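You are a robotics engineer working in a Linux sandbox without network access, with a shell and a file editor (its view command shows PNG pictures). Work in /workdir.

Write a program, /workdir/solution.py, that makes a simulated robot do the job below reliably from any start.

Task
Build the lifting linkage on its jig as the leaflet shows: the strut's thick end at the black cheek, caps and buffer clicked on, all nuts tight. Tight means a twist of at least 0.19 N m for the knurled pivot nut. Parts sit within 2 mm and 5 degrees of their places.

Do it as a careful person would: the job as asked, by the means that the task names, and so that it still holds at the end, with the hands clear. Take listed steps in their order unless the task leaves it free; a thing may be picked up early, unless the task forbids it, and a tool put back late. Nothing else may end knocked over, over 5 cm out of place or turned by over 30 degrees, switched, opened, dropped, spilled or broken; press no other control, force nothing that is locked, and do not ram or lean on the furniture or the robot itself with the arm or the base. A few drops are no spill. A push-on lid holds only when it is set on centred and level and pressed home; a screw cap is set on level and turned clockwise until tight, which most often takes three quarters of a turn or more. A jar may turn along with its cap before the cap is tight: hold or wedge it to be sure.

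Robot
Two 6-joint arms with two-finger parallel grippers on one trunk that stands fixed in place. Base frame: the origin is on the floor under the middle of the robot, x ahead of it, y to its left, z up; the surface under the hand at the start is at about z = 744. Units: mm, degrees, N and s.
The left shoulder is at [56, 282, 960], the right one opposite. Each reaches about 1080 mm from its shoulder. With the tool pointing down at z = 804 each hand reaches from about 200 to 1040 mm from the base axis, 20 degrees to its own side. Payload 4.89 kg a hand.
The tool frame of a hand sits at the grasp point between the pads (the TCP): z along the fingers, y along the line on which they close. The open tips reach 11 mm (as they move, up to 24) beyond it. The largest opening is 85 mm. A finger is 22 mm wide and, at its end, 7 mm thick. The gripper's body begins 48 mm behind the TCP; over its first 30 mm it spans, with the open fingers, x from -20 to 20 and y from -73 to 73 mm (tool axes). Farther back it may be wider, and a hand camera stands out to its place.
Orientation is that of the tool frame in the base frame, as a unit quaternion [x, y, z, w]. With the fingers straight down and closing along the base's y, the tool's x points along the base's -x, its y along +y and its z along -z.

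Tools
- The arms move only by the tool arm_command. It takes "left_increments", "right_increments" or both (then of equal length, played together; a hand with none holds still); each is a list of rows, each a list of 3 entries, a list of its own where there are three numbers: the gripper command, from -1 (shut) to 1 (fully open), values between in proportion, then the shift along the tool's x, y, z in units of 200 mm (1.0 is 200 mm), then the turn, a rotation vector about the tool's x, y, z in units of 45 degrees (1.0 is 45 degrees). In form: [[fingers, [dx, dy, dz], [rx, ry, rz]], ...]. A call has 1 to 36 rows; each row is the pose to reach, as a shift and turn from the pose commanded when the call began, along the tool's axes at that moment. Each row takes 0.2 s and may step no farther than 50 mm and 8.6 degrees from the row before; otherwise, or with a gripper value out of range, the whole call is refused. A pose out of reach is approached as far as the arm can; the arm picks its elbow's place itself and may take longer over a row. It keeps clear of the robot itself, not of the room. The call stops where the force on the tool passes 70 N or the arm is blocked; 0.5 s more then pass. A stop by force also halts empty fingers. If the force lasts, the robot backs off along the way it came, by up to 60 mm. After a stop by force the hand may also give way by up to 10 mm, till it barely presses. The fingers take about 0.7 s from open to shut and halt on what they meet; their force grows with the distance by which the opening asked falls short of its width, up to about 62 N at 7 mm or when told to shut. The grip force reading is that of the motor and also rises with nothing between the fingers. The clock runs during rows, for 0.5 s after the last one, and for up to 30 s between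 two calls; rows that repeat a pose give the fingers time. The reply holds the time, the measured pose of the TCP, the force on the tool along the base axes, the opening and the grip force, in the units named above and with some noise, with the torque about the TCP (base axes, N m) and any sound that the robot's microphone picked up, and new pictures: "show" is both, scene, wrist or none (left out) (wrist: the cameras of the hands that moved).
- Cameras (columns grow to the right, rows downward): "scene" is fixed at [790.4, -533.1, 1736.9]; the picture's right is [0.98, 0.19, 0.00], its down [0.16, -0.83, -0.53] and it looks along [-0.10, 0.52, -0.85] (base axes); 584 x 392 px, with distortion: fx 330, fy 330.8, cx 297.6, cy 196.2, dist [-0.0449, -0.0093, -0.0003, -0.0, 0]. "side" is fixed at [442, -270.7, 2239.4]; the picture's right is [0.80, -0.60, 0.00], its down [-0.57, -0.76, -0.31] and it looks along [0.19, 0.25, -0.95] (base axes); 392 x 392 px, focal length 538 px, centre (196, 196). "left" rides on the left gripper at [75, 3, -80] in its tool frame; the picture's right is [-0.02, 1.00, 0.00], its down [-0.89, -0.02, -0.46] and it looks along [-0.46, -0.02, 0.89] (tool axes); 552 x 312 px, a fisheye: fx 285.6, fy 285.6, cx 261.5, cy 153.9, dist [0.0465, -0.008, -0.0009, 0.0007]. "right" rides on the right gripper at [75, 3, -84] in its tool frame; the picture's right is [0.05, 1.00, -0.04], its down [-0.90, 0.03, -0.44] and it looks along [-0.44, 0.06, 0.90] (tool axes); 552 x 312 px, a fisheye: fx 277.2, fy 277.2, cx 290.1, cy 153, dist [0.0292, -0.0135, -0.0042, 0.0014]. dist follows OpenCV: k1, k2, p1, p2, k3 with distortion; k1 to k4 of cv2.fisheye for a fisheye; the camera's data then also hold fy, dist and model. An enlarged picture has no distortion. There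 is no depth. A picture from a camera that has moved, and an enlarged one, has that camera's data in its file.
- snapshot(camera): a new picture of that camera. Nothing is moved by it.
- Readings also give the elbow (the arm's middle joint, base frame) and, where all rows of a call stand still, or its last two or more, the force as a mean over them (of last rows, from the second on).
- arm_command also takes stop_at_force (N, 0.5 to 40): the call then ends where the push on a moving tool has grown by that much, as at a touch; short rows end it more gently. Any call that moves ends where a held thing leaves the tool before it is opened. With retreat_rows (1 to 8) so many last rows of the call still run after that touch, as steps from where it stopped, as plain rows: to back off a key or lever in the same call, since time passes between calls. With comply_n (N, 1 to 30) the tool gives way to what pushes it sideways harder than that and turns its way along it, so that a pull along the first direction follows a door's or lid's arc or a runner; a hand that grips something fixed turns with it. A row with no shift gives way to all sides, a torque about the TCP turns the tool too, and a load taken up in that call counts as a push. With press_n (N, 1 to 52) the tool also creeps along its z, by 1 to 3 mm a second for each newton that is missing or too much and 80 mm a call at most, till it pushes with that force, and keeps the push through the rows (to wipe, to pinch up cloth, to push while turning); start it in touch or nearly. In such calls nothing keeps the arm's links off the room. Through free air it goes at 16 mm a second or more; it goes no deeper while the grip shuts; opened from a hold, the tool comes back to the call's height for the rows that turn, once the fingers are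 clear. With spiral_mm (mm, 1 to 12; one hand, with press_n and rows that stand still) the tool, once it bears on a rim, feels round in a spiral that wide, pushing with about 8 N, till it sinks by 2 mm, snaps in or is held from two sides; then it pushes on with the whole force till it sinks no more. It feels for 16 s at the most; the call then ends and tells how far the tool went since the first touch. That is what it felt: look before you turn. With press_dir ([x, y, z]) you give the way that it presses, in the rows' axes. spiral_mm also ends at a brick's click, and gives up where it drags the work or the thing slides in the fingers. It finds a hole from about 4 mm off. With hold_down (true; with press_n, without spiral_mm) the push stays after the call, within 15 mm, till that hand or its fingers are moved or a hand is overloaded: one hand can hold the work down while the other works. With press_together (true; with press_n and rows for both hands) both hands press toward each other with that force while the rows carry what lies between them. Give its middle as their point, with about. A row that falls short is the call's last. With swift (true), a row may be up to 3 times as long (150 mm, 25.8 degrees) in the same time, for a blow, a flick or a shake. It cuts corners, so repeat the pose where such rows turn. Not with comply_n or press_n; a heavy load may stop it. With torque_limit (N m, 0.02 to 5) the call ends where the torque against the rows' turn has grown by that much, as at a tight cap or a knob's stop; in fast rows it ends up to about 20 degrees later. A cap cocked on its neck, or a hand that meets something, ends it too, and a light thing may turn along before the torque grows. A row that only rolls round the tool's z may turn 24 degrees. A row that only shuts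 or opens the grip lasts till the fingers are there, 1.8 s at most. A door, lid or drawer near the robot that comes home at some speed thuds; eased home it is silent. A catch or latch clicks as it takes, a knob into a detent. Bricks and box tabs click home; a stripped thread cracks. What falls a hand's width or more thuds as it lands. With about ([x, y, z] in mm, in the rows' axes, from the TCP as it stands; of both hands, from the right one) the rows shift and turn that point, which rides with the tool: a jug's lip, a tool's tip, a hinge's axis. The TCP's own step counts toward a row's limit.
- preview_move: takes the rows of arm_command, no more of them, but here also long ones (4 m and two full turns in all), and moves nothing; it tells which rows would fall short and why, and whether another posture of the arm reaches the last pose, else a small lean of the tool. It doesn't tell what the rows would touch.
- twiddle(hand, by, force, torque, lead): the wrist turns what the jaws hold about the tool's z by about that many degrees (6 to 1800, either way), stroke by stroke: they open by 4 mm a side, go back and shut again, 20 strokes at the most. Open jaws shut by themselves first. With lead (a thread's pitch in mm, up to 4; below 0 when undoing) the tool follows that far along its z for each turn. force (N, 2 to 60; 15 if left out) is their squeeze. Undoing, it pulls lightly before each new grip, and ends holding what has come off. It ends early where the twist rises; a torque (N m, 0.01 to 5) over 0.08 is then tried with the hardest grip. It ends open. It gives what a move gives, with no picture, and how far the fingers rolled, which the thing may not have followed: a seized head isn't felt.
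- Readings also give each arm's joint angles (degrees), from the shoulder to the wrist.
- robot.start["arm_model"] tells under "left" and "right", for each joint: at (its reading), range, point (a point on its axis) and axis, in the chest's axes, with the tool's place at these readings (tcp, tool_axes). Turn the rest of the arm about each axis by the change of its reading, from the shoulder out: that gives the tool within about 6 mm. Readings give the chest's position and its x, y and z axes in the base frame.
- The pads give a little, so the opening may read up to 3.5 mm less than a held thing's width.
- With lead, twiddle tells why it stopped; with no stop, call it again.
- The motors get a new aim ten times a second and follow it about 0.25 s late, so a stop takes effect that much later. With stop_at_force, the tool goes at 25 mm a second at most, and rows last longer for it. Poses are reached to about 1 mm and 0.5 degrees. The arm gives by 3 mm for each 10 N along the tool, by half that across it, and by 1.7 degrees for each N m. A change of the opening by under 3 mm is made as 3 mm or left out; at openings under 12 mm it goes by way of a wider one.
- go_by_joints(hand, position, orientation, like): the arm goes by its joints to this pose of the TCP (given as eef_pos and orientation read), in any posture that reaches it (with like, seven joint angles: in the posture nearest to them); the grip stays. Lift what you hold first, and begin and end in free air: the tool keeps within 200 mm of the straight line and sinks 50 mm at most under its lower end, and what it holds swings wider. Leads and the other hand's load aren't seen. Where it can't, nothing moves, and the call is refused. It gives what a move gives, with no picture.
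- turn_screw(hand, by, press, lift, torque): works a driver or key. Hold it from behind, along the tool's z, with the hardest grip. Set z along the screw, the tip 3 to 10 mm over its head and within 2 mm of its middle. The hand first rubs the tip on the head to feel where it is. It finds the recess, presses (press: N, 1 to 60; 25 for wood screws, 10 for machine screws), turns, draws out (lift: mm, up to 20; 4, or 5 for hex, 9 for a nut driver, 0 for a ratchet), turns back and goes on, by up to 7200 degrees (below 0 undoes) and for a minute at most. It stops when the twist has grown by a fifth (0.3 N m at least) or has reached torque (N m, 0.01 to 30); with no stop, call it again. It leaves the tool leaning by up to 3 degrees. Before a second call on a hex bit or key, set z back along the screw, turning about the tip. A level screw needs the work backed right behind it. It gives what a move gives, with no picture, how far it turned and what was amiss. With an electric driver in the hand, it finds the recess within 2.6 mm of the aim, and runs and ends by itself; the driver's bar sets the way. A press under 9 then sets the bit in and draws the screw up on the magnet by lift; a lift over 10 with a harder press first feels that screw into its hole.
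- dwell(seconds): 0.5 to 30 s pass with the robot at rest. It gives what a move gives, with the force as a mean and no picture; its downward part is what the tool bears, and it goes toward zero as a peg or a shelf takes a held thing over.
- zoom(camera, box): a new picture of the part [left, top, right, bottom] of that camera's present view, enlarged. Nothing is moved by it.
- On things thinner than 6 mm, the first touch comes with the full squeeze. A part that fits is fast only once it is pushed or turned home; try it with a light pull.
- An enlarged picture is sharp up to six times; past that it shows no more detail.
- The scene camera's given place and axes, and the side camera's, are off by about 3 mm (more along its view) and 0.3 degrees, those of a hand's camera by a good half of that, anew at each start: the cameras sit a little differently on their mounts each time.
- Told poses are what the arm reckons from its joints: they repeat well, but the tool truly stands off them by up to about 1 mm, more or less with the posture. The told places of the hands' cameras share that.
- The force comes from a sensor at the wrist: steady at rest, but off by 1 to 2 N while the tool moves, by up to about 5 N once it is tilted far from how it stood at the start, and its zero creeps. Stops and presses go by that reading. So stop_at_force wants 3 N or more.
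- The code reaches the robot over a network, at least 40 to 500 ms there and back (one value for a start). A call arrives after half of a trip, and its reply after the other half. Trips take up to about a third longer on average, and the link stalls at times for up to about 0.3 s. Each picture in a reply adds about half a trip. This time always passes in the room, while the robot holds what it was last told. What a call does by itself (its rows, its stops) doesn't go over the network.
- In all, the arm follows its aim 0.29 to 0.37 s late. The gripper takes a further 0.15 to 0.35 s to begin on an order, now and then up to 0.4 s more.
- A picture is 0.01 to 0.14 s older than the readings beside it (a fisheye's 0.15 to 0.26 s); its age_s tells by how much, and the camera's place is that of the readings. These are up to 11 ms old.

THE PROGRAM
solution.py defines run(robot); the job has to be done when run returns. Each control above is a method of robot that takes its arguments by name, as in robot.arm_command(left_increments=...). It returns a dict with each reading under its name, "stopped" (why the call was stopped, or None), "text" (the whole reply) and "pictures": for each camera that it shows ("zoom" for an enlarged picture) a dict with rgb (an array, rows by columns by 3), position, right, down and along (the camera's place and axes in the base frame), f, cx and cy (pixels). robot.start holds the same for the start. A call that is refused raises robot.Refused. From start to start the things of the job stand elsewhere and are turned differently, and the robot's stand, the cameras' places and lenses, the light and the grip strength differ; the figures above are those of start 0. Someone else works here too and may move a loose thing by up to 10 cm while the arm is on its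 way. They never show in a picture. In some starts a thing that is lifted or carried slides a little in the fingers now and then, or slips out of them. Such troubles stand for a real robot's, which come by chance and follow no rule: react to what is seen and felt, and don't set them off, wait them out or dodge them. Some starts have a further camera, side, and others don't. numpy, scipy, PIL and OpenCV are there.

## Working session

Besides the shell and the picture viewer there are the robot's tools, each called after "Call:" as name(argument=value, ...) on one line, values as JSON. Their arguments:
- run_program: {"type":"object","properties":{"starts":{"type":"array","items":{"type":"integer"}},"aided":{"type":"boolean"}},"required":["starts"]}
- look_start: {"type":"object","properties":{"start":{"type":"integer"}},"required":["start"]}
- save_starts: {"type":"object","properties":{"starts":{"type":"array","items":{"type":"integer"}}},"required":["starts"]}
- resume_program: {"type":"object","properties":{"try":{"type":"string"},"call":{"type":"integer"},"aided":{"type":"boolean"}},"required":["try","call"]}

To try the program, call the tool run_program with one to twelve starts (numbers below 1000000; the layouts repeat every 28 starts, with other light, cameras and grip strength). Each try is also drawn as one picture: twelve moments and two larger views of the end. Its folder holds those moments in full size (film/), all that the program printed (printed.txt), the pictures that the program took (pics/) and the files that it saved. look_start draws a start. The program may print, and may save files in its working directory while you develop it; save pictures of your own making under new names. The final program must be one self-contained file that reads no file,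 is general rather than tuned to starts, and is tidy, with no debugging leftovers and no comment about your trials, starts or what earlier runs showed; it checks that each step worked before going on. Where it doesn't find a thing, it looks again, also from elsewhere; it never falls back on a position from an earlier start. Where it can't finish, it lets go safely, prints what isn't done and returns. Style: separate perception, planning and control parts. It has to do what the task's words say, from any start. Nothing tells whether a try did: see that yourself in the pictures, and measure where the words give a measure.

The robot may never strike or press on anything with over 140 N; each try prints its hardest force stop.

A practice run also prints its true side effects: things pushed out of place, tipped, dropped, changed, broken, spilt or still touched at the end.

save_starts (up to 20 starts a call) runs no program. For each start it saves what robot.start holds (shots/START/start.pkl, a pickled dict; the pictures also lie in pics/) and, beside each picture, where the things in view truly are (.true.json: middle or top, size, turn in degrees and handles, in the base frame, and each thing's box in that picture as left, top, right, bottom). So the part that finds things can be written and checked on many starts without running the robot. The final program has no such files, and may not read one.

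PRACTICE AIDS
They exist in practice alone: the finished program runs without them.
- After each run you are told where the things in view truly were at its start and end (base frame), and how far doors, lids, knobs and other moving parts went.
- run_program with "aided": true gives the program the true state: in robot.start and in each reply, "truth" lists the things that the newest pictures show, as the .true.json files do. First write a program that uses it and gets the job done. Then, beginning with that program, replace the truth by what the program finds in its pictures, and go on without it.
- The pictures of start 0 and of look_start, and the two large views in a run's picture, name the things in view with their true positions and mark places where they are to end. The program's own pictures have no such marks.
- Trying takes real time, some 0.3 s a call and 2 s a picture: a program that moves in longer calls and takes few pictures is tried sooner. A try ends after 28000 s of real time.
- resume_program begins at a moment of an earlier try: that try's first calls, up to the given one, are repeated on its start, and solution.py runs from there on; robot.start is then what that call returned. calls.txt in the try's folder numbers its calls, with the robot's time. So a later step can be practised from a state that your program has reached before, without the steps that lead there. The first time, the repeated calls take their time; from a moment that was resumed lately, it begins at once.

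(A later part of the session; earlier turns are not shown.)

Call:
run_program(starts=[108,109,110,111,112,113,133])

```text
start 108: the program ran to its end; ended at 1259 s after 648 calls; force stops 0; side effects: none; picture: runs/058_start108/film.png
truly, at the start (base frame, mm): pinned column cheek middle [792.0, -212.0, 769.0], turned -91.0 degrees; outer column cheek middle [786.0, 449.0, 758.0], turned 117.0 degrees; flanged bush middle [599.0, 34.0, 754.0], turned 39.0 degrees; flanged bush middle [541.0, -314.0, 754.0], turned 22.0 degrees; pinned head cheek middle [793.0, 270.0, 769.0], turned -82.0 degrees; outer head cheek middle [921.0, -298.0, 758.0], turned 74.0 degrees; flanged bush middle [721.0, -373.0, 754.0], turned 57.0 degrees; flanged bush middle [659.0, -93.0, 754.0], turned -141.0 degrees; gas strut middle [573.0, -176.0, 761.0], turned -83.0 degrees; linkage bar middle [523.0, 227.0, 752.0], turned -69.0 degrees; linkage bar middle [631.0, 215.0, 752.0], turned -88.0 degrees; eye cap middle [685.0, -206.0, 746.0], turned 98.0 degrees; knurled pivot nut middle [578.0, 506.0, 747.0], turned 119.0 degrees; knurled pivot nut middle [475.0, 470.0, 747.0], turned 79.0 degrees; eye cap middle [798.0, -402.0, 746.0], turned -61.0 degrees; knurled pivot nut middle [667.0, -453.0, 747.0], turned 57.0 degrees
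truly, at the end (base frame, mm): pinned column cheek middle [743.0, 169.0, 779.0], turned -84.0 degrees; outer column cheek middle [743.0, 169.0, 789.0], turned 96.0 degrees; flanged bush middle [784.0, 173.0, 772.0], turned 5.0 degrees; flanged bush middle [731.0, -114.0, 772.0], turned 30.0 degrees; pinned head cheek middle [772.0, -110.0, 779.0], turned -84.0 degrees; outer head cheek middle [772.0, -110.0, 789.0], turned 96.0 degrees; flanged bush middle [814.0, -105.0, 772.0], turned 48.0 degrees; flanged bush middle [701.0, 165.0, 772.0], turned -151.0 degrees; gas strut middle [758.0, 30.0, 770.0], turned -79.0 degrees; linkage bar middle [800.0, 34.0, 773.0], turned -84.0 degrees; linkage bar middle [716.0, 25.0, 773.0], turned 96.0 degrees; eye cap middle [735.0, 150.0, 779.0], turned -1.0 degrees; knurled pivot nut middle [784.0, 174.0, 799.0], turned 125.0 degrees; knurled pivot nut middle [701.0, 165.0, 799.0], turned 77.0 degrees; eye cap middle [780.0, -91.0, 779.0], turned -85.0 degrees; knurled pivot nut middle [731.0, -114.0, 799.0], turned 56.0 degrees
Setback with the flanged bush on the rear column pin: the left arm was stopped (stopped in row 8 (left hand): the held thing left the tool).
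The knurled pivot nut on the rear column pin is tight: it took 0.65 N m.
The knurled pivot nut on the front column pin is tight: it took 0.44 N m.
The knurled pivot nut on the rear head pin is tight: it took 0.42 N m.
The knurled pivot nut on the front head pin is tight: it took 0.41 N m.
The linkage is built.

start 109: the program ran to its end; ended at 1219 s after 650 calls; force stops 0; side effects: none; picture: runs/058_start109/film.png
truly, at the start (base frame, mm): pinned column cheek middle [742.0, -54.0, 774.0], turned 112.0 degrees; outer column cheek middle [652.0, 590.0, 763.0], turned 60.0 degrees; flanged bush middle [501.0, -263.0, 759.0], turned -58.0 degrees; flanged bush middle [729.0, -129.0, 759.0], turned 66.0 degrees; pinned head cheek middle [681.0, 477.0, 774.0], turned 121.0 degrees; outer head cheek middle [852.0, -169.0, 763.0], turned -107.0 degrees; flanged bush middle [568.0, 31.0, 759.0], turned 4.0 degrees; flanged bush middle [531.0, 69.0, 759.0], turned -96.0 degrees; gas strut middle [481.0, -37.0, 766.0], turned -79.0 degrees; linkage bar middle [424.0, 375.0, 757.0], turned -81.0 degrees; linkage bar middle [512.0, 325.0, 757.0], turned -86.0 degrees; eye cap middle [738.0, -298.0, 751.0], turned -23.0 degrees; knurled pivot nut middle [481.0, 575.0, 752.0], turned -124.0 degrees; knurled pivot nut middle [544.0, -8.0, 752.0], turned 4.0 degrees; eye cap middle [609.0, 678.0, 751.0], turned 31.0 degrees; knurled pivot nut middle [594.0, -43.0, 752.0], turned 19.0 degrees
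truly, at the end (base frame, mm): pinned column cheek middle [659.0, 323.0, 784.0], turned -81.0 degrees; outer column cheek middle [659.0, 323.0, 794.0], turned 99.0 degrees; flanged bush middle [663.0, 40.0, 777.0], turned -63.0 degrees; flanged bush middle [746.0, 53.0, 777.0], turned 60.0 degrees; pinned head cheek middle [704.0, 47.0, 784.0], turned -81.0 degrees; outer head cheek middle [704.0, 48.0, 794.0], turned -81.0 degrees; flanged bush middle [618.0, 317.0, 777.0], turned -32.0 degrees; flanged bush middle [701.0, 330.0, 777.0], turned -86.0 degrees; gas strut middle [682.0, 185.0, 775.0], turned -76.0 degrees; linkage bar middle [641.0, 178.0, 778.0], turned -81.0 degrees; linkage bar middle [724.0, 191.0, 778.0], turned -81.0 degrees; eye cap middle [711.0, 66.0, 784.0], turned -44.0 degrees; knurled pivot nut middle [701.0, 330.0, 804.0], turned -125.0 degrees; knurled pivot nut middle [618.0, 317.0, 804.0], turned 18.0 degrees; eye cap middle [652.0, 304.0, 784.0], turned 11.0 degrees; knurled pivot nut middle [746.0, 54.0, 804.0], turned 2.0 degrees
The knurled pivot nut on the rear column pin is tight: it took 0.39 N m.
The knurled pivot nut on the front column pin is tight: it took 0.51 N m.
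The knurled pivot nut on the rear head pin is tight: it took 0.41 N m.
The knurled pivot nut on the front head pin is tight: it took 0.35 N m.
The linkage is built.

start 110: the program ran to its end; ended at 1408 s after 602 calls; force stops 0; side effects: none; picture: runs/058_start110/film.png
truly, at the start (base frame, mm): pinned column cheek middle [748.0, 348.0, 769.0], turned 123.0 degrees; outer column cheek middle [688.0, 467.0, 757.0], turned -68.0 degrees; flanged bush middle [521.0, 197.0, 754.0], turned 93.0 degrees; flanged bush middle [634.0, -325.0, 754.0], turned 171.0 degrees; pinned head cheek middle [753.0, -220.0, 769.0], turned 96.0 degrees; outer head cheek middle [863.0, -329.0, 757.0], turned 124.0 degrees; flanged bush middle [625.0, -48.0, 754.0], turned -22.0 degrees; flanged bush middle [634.0, -134.0, 754.0], turned -75.0 degrees; gas strut middle [520.0, -110.0, 750.0], turned -89.0 degrees; linkage bar middle [468.0, 227.0, 752.0], turned -83.0 degrees; linkage bar middle [589.0, 246.0, 752.0], turned 78.0 degrees; eye cap middle [536.0, 256.0, 746.0], turned -76.0 degrees; knurled pivot nut middle [656.0, -189.0, 747.0], turned 122.0 degrees; knurled pivot nut middle [623.0, 495.0, 747.0], turned -156.0 degrees; eye cap middle [622.0, -260.0, 746.0], turned -79.0 degrees; knurled pivot nut middle [642.0, -413.0, 747.0], turned -108.0 degrees
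truly, at the end (base frame, mm): pinned column cheek middle [719.0, 198.0, 779.0], turned -84.0 degrees; outer column cheek middle [719.0, 198.0, 788.0], turned -84.0 degrees; flanged bush middle [761.0, 202.0, 771.0], turned 100.0 degrees; flanged bush middle [707.0, -85.0, 771.0], turned 177.0 degrees; pinned head cheek middle [749.0, -81.0, 779.0], turned -84.0 degrees; outer head cheek middle [749.0, -81.0, 788.0], turned 96.0 degrees; flanged bush middle [677.0, 194.0, 771.0], turned -31.0 degrees; flanged bush middle [791.0, -76.0, 771.0], turned -84.0 degrees; gas strut middle [734.0, 59.0, 770.0], turned -79.0 degrees; linkage bar middle [692.0, 54.0, 773.0], turned -84.0 degrees; linkage bar middle [776.0, 63.0, 773.0], turned -84.0 degrees; eye cap middle [711.0, 179.0, 779.0], turned -146.0 degrees; knurled pivot nut middle [677.0, 193.0, 798.0], turned 85.0 degrees; knurled pivot nut middle [761.0, 203.0, 798.0], turned -162.0 degrees; eye cap middle [757.0, -62.0, 779.0], turned -87.0 degrees; knurled pivot nut middle [707.0, -85.0, 798.0], turned -110.0 degrees
Setback with the pinned column cheek in its pocket: the pinned column cheek is not where it was seen.
The knurled pivot nut on the rear column pin is tight: it took 0.64 N m.
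The knurled pivot nut on the front column pin is tight: it took 0.57 N m.
The knurled pivot nut on the rear head pin is tight: it took 0.56 N m.
The knurled pivot nut on the front head pin is tight: it took 0.39 N m.
The linkage is built.

start 111: the program ran to its end; ended at 1361 s after 603 calls; force stops 0; side effects: none; picture: runs/058_start111/film.png
truly, at the start (base frame, mm): pinned column cheek middle [782.0, 38.0, 773.0], turned -116.0 degrees; outer column cheek middle [825.0, 174.0, 762.0], turned -158.0 degrees; flanged bush middle [555.0, -194.0, 758.0], turned 44.0 degrees; flanged bush middle [493.0, -262.0, 758.0], turned -101.0 degrees; pinned head cheek middle [624.0, -462.0, 773.0], turned -71.0 degrees; outer head cheek middle [717.0, -590.0, 762.0], turned -138.0 degrees; flanged bush middle [454.0, -441.0, 758.0], turned 117.0 degrees; flanged bush middle [539.0, -326.0, 758.0], turned -118.0 degrees; gas strut middle [413.0, -327.0, 765.0], turned -110.0 degrees; linkage bar middle [520.0, 72.0, 756.0], turned -104.0 degrees; linkage bar middle [595.0, 100.0, 756.0], turned -105.0 degrees; eye cap middle [449.0, -559.0, 750.0], turned 96.0 degrees; knurled pivot nut middle [493.0, -345.0, 751.0], turned 65.0 degrees; knurled pivot nut middle [733.0, 214.0, 751.0], turned -18.0 degrees; eye cap middle [580.0, -533.0, 750.0], turned -148.0 degrees; knurled pivot nut middle [559.0, 306.0, 751.0], turned -7.0 degrees
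truly, at the end (base frame, mm): pinned column cheek middle [712.0, -55.0, 783.0], turned -103.0 degrees; outer column cheek middle [712.0, -55.0, 793.0], turned -103.0 degrees; flanged bush middle [753.0, -64.0, 776.0], turned 46.0 degrees; flanged bush middle [671.0, -45.0, 776.0], turned -129.0 degrees; pinned head cheek middle [649.0, -328.0, 783.0], turned -103.0 degrees; outer head cheek middle [650.0, -328.0, 793.0], turned -103.0 degrees; flanged bush middle [608.0, -318.0, 776.0], turned 120.0 degrees; flanged bush middle [690.0, -337.0, 776.0], turned -130.0 degrees; gas strut middle [680.0, -192.0, 774.0], turned -98.0 degrees; linkage bar middle [640.0, -182.0, 777.0], turned -103.0 degrees; linkage bar middle [722.0, -201.0, 777.0], turned -103.0 degrees; eye cap middle [663.0, -313.0, 783.0], turned 69.0 degrees; knurled pivot nut middle [671.0, -45.0, 803.0], turned 62.0 degrees; knurled pivot nut middle [753.0, -65.0, 803.0], turned -21.0 degrees; eye cap middle [698.0, -70.0, 783.0], turned 124.0 degrees; knurled pivot nut middle [608.0, -319.0, 803.0], turned -10.0 degrees
The knurled pivot nut on the rear column pin is tight: it took 0.31 N m.
The knurled pivot nut on the front column pin is tight: it took 0.31 N m.
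The knurled pivot nut on the rear head pin is tight: it took 0.32 N m.
The knurled pivot nut on the front head pin is tight: it took 0.34 N m.
The linkage is built.

start 112: the program ran to its end; ended at 1457 s after 707 calls; force stops 0; side effects: none; picture: runs/058_start112/film.png
truly, at the start (base frame, mm): pinned column cheek middle [965.0, -79.0, 773.0], turned -68.0 degrees; outer column cheek middle [770.0, 573.0, 761.0], turned -110.0 degrees; flanged bush middle [800.0, -298.0, 757.0], turned -162.0 degrees; flanged bush middle [509.0, 207.0, 757.0], turned 39.0 degrees; pinned head cheek middle [765.0, 397.0, 773.0], turned -106.0 degrees; outer head cheek middle [867.0, -256.0, 761.0], turned -124.0 degrees; flanged bush middle [812.0, -110.0, 757.0], turned 148.0 degrees; flanged bush middle [638.0, -281.0, 757.0], turned 179.0 degrees; gas strut middle [633.0, -73.0, 764.0], turned -75.0 degrees; linkage bar middle [548.0, 291.0, 755.0], turned -70.0 degrees; linkage bar middle [647.0, 260.0, 755.0], turned -73.0 degrees; eye cap middle [541.0, 578.0, 749.0], turned 20.0 degrees; knurled pivot nut middle [690.0, 500.0, 750.0], turned 56.0 degrees; knurled pivot nut middle [684.0, -72.0, 750.0], turned 57.0 degrees; eye cap middle [830.0, -170.0, 749.0], turned -177.0 degrees; knurled pivot nut middle [700.0, -332.0, 750.0], turned 117.0 degrees
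truly, at the end (base frame, mm): pinned column cheek middle [774.0, 278.0, 783.0], turned -79.0 degrees; outer column cheek middle [774.0, 278.0, 792.0], turned -79.0 degrees; flanged bush middle [870.0, 12.0, 775.0], turned -167.0 degrees; flanged bush middle [815.0, 287.0, 775.0], turned 20.0 degrees; pinned head cheek middle [829.0, 4.0, 783.0], turned -79.0 degrees; outer head cheek middle [828.0, 4.0, 792.0], turned -79.0 degrees; flanged bush middle [733.0, 271.0, 775.0], turned 174.0 degrees; flanged bush middle [787.0, -4.0, 775.0], turned 175.0 degrees; gas strut middle [801.0, 141.0, 773.0], turned -74.0 degrees; linkage bar middle [761.0, 133.0, 776.0], turned -79.0 degrees; linkage bar middle [843.0, 149.0, 776.0], turned -79.0 degrees; eye cap middle [768.0, 259.0, 783.0], turned -45.0 degrees; knurled pivot nut middle [815.0, 286.0, 802.0], turned 47.0 degrees; knurled pivot nut middle [733.0, 270.0, 802.0], turned 47.0 degrees; eye cap middle [835.0, 24.0, 783.0], turned -148.0 degrees; knurled pivot nut middle [870.0, 12.0, 802.0], turned 139.0 degrees
The knurled pivot nut on the rear column pin is tight: it took 0.31 N m.
The knurled pivot nut on the front column pin is tight: it took 0.33 N m.
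The knurled pivot nut on the rear head pin is tight: it took 0.33 N m.
The knurled pivot nut on the front head pin is tight: it took 0.31 N m.
The linkage is built.

start 113: the program ran to its end; ended at 1300 s after 647 calls; force stops 0; side effects: none; picture: runs/058_start113/film.png
truly, at the start (base frame, mm): pinned column cheek middle [714.0, 351.0, 763.0], turned -91.0 degrees; outer column cheek middle [856.0, -232.0, 750.0], turned 149.0 degrees; flanged bush middle [515.0, 6.0, 747.0], turned 33.0 degrees; flanged bush middle [613.0, 14.0, 747.0], turned 164.0 degrees; pinned head cheek middle [824.0, -162.0, 763.0], turned -66.0 degrees; outer head cheek middle [649.0, 448.0, 750.0], turned 82.0 degrees; flanged bush middle [491.0, -134.0, 747.0], turned 153.0 degrees; flanged bush middle [722.0, -341.0, 747.0], turned -104.0 degrees; gas strut middle [584.0, -171.0, 755.0], turned -74.0 degrees; linkage bar middle [430.0, 262.0, 746.0], turned -80.0 degrees; linkage bar middle [530.0, 223.0, 746.0], turned -87.0 degrees; eye cap middle [619.0, -123.0, 739.0], turned -89.0 degrees; knurled pivot nut middle [435.0, 486.0, 741.0], turned -74.0 degrees; knurled pivot nut middle [499.0, 507.0, 741.0], turned -75.0 degrees; eye cap middle [694.0, -252.0, 739.0], turned 117.0 degrees; knurled pivot nut middle [560.0, -391.0, 741.0], turned 135.0 degrees
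truly, at the end (base frame, mm): pinned column cheek middle [678.0, 237.0, 773.0], turned -81.0 degrees; outer column cheek middle [678.0, 237.0, 782.0], turned 99.0 degrees; flanged bush middle [720.0, 243.0, 765.0], turned 27.0 degrees; flanged bush middle [683.0, -46.0, 765.0], turned 144.0 degrees; pinned head cheek middle [724.0, -40.0, 773.0], turned -81.0 degrees; outer head cheek middle [724.0, -39.0, 782.0], turned 99.0 degrees; flanged bush middle [637.0, 230.0, 765.0], turned 147.0 degrees; flanged bush middle [765.0, -33.0, 765.0], turned -109.0 degrees; gas strut middle [701.0, 99.0, 764.0], turned -76.0 degrees; linkage bar middle [660.0, 92.0, 767.0], turned -81.0 degrees; linkage bar middle [743.0, 105.0, 767.0], turned -81.0 degrees; eye cap middle [671.0, 217.0, 773.0], turned -170.0 degrees; knurled pivot nut middle [637.0, 230.0, 792.0], turned -79.0 degrees; knurled pivot nut middle [720.0, 243.0, 792.0], turned -94.0 degrees; eye cap middle [731.0, -20.0, 773.0], turned 82.0 degrees; knurled pivot nut middle [682.0, -46.0, 792.0], turned 134.0 degrees
The knurled pivot nut on the rear column pin is tight: it took 0.64 N m.
The knurled pivot nut on the front column pin is tight: it took 0.55 N m.
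The knurled pivot nut on the rear head pin is tight: it took 0.60 N m.
The knurled pivot nut on the front head pin is tight: it took 0.57 N m.
The linkage is built.

start 133: the program ran to its end; ended at 1703 s after 740 calls; force stops 0; side effects: none; picture: runs/058_start133/film.png
truly, at the start (base frame, mm): pinned column cheek middle [923.0, -415.0, 767.0], turned -39.0 degrees; outer column cheek middle [883.0, 249.0, 755.0], turned -80.0 degrees; flanged bush middle [657.0, -230.0, 752.0], turned -127.0 degrees; flanged bush middle [680.0, -166.0, 752.0], turned -96.0 degrees; pinned head cheek middle [971.0, 128.0, 767.0], turned -173.0 degrees; outer head cheek middle [798.0, -549.0, 755.0], turned -46.0 degrees; flanged bush middle [723.0, -399.0, 752.0], turned -59.0 degrees; flanged bush middle [575.0, -113.0, 752.0], turned 105.0 degrees; gas strut middle [584.0, -334.0, 754.0], turned -118.0 degrees; linkage bar middle [642.0, 110.0, 750.0], turned -110.0 degrees; linkage bar middle [735.0, 77.0, 750.0], turned -106.0 degrees; eye cap middle [709.0, -332.0, 744.0], turned -106.0 degrees; knurled pivot nut middle [669.0, 309.0, 745.0], turned -83.0 degrees; knurled pivot nut middle [777.0, 286.0, 745.0], turned -54.0 degrees; eye cap middle [676.0, -327.0, 744.0], turned -105.0 degrees; knurled pivot nut middle [681.0, -614.0, 745.0], turned 43.0 degrees
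truly, at the end (base frame, mm): pinned column cheek middle [851.0, 20.0, 777.0], turned -101.0 degrees; outer column cheek middle [851.0, 20.0, 786.0], turned -101.0 degrees; flanged bush middle [757.0, -248.0, 770.0], turned -122.0 degrees; flanged bush middle [892.0, 12.0, 770.0], turned -106.0 degrees; pinned head cheek middle [799.0, -256.0, 777.0], turned -101.0 degrees; outer head cheek middle [799.0, -255.0, 786.0], turned -101.0 degrees; flanged bush middle [840.0, -263.0, 770.0], turned -84.0 degrees; flanged bush middle [809.0, 28.0, 770.0], turned 79.0 degrees; gas strut middle [825.0, -118.0, 768.0], turned -96.0 degrees; linkage bar middle [784.0, -110.0, 771.0], turned -101.0 degrees; linkage bar middle [866.0, -126.0, 771.0], turned -101.0 degrees; eye cap middle [812.0, -240.0, 777.0], turned -177.0 degrees; knurled pivot nut middle [810.0, 28.0, 796.0], turned -86.0 degrees; knurled pivot nut middle [892.0, 12.0, 796.0], turned -86.0 degrees; eye cap middle [838.0, 4.0, 777.0], turned 168.0 degrees; knurled pivot nut middle [758.0, -248.0, 796.0], turned 34.0 degrees
Setback with the outer head cheek on its pins: the right arm was stopped (stopped in row 8 (right hand): the held thing left the tool).
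The knurled pivot nut on the rear column pin is tight: it took 0.42 N m.
The knurled pivot nut on the front column pin is tight: it took 0.37 N m.
The knurled pivot nut on the rear head pin is tight: it took 0.50 N m.
The knurled pivot nut on the front head pin is tight: it took 0.48 N m.
The linkage is built.
```

```bash
cd /workdir && md5sum solution.py dev/final_v056.py runs/057_start*/solution.py runs/058_start*/solution.py | awk '{print $1}' | sort | uniq -c; grep -H -E "Setback|Stopped|may not|not heard" runs/05[78]_start*/printed.txt; echo; grep -c "The linkage is built" runs/05[78]_start*/printed.txt | grep -c ":1"; grep -h -o -E "took [0-9.]+" runs/05[78]_start*/printed.txt | awk '{print $2}' | sort -n | sed -n '1p;$p;$='
```

```text
     16 55e91c1ccd163dd74afbb093e3a32465
runs/057_start100/printed.txt:Setback with the gas strut on the studs: the left arm was stopped (stopped in row 8 (left hand): the held thing left the tool).
runs/057_start100/printed.txt:Setback with the flanged bush on the front column pin: the left arm was stopped (stopped in row 14 (left hand): the held thing left the tool).
runs/057_start104/printed.txt:Setback with the flanged bush on the rear head pin: the flanged bush is not where it was seen.
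runs/057_start106/printed.txt:Setback with the flanged bush on the rear column pin: the right arm was stopped (stopped in row 13 (right hand): the held thing left the tool).
runs/057_start106/printed.txt:Setback with the knurled pivot nut on the rear head pin: the knurled pivot nut is not where it was seen.
runs/058_start108/printed.txt:Setback with the flanged bush on the rear column pin: the left arm was stopped (stopped in row 8 (left hand): the held thing left the tool).
runs/058_start110/printed.txt:Setback with the pinned column cheek in its pocket: the pinned column cheek is not where it was seen.
runs/058_start133/printed.txt:Setback with the outer head cheek on its pins: the right arm was stopped (stopped in row 8 (right hand): the held thing left the tool).

14
0.30
0.70
56
```

View /workdir/runs/058_start133/film.png

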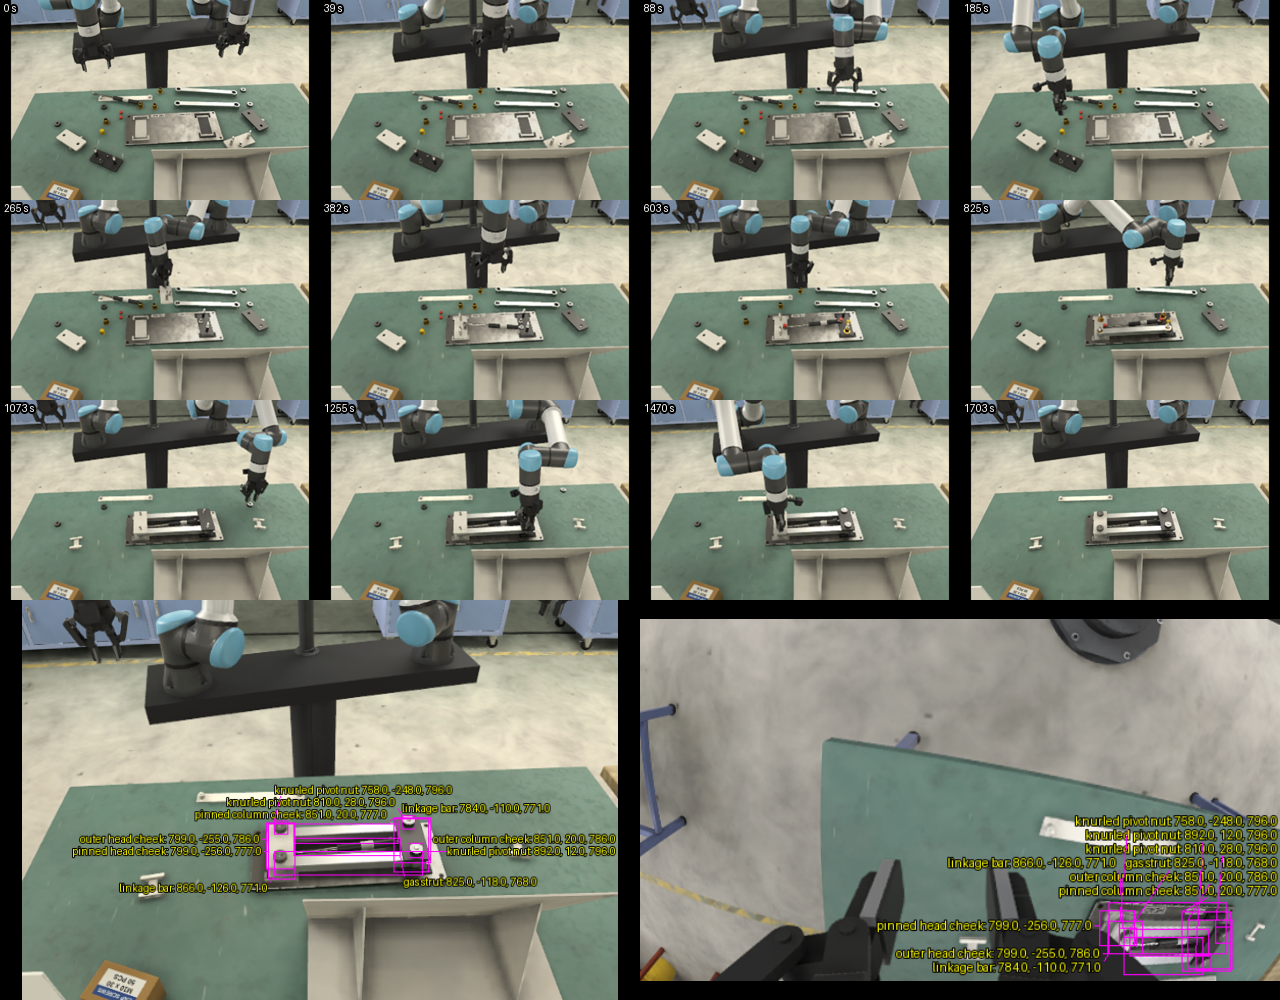

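View /workdir/runs/058_start108/film.png

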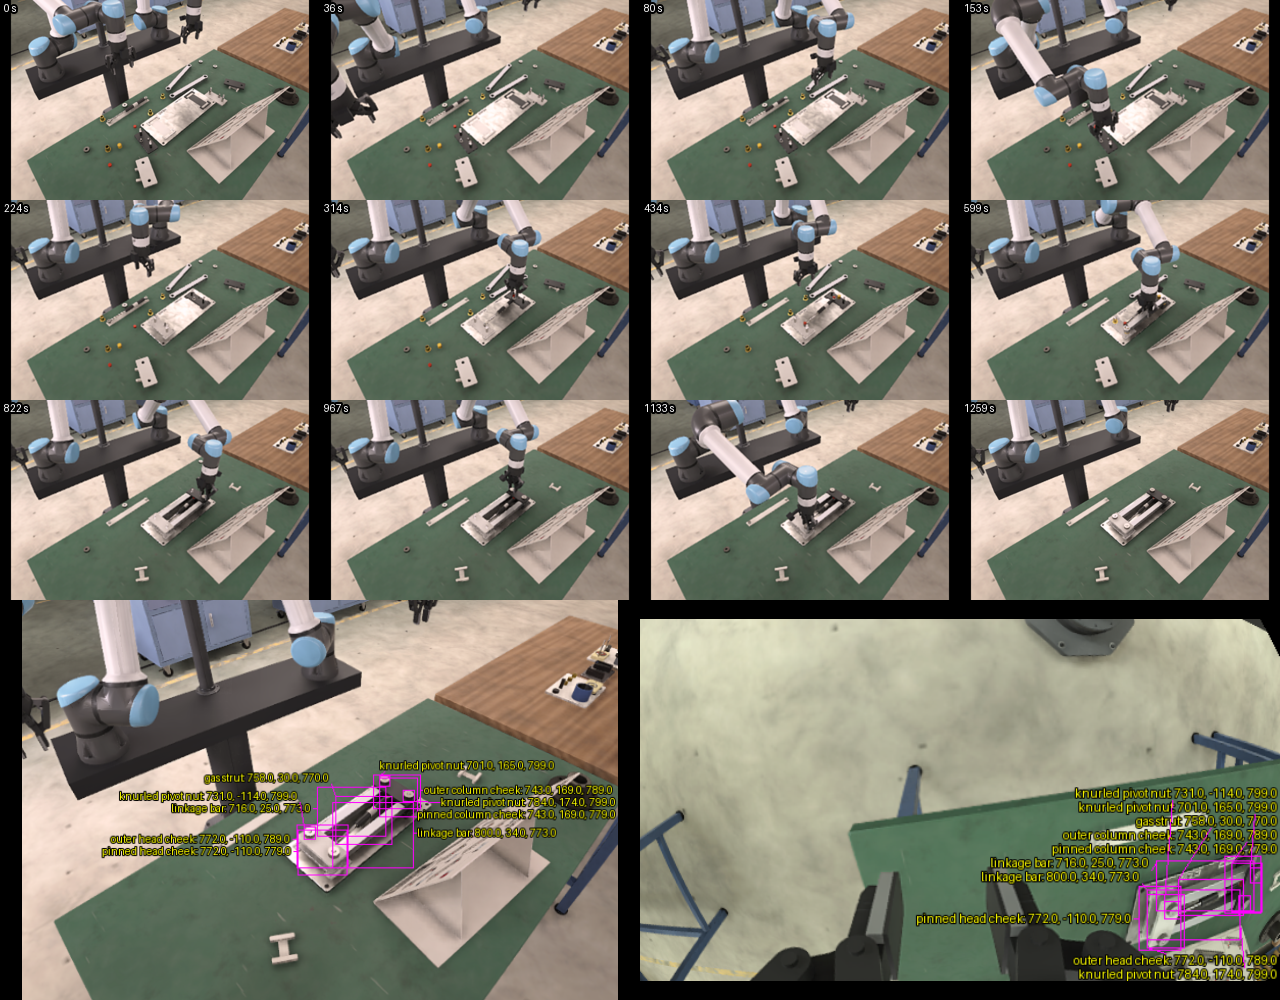

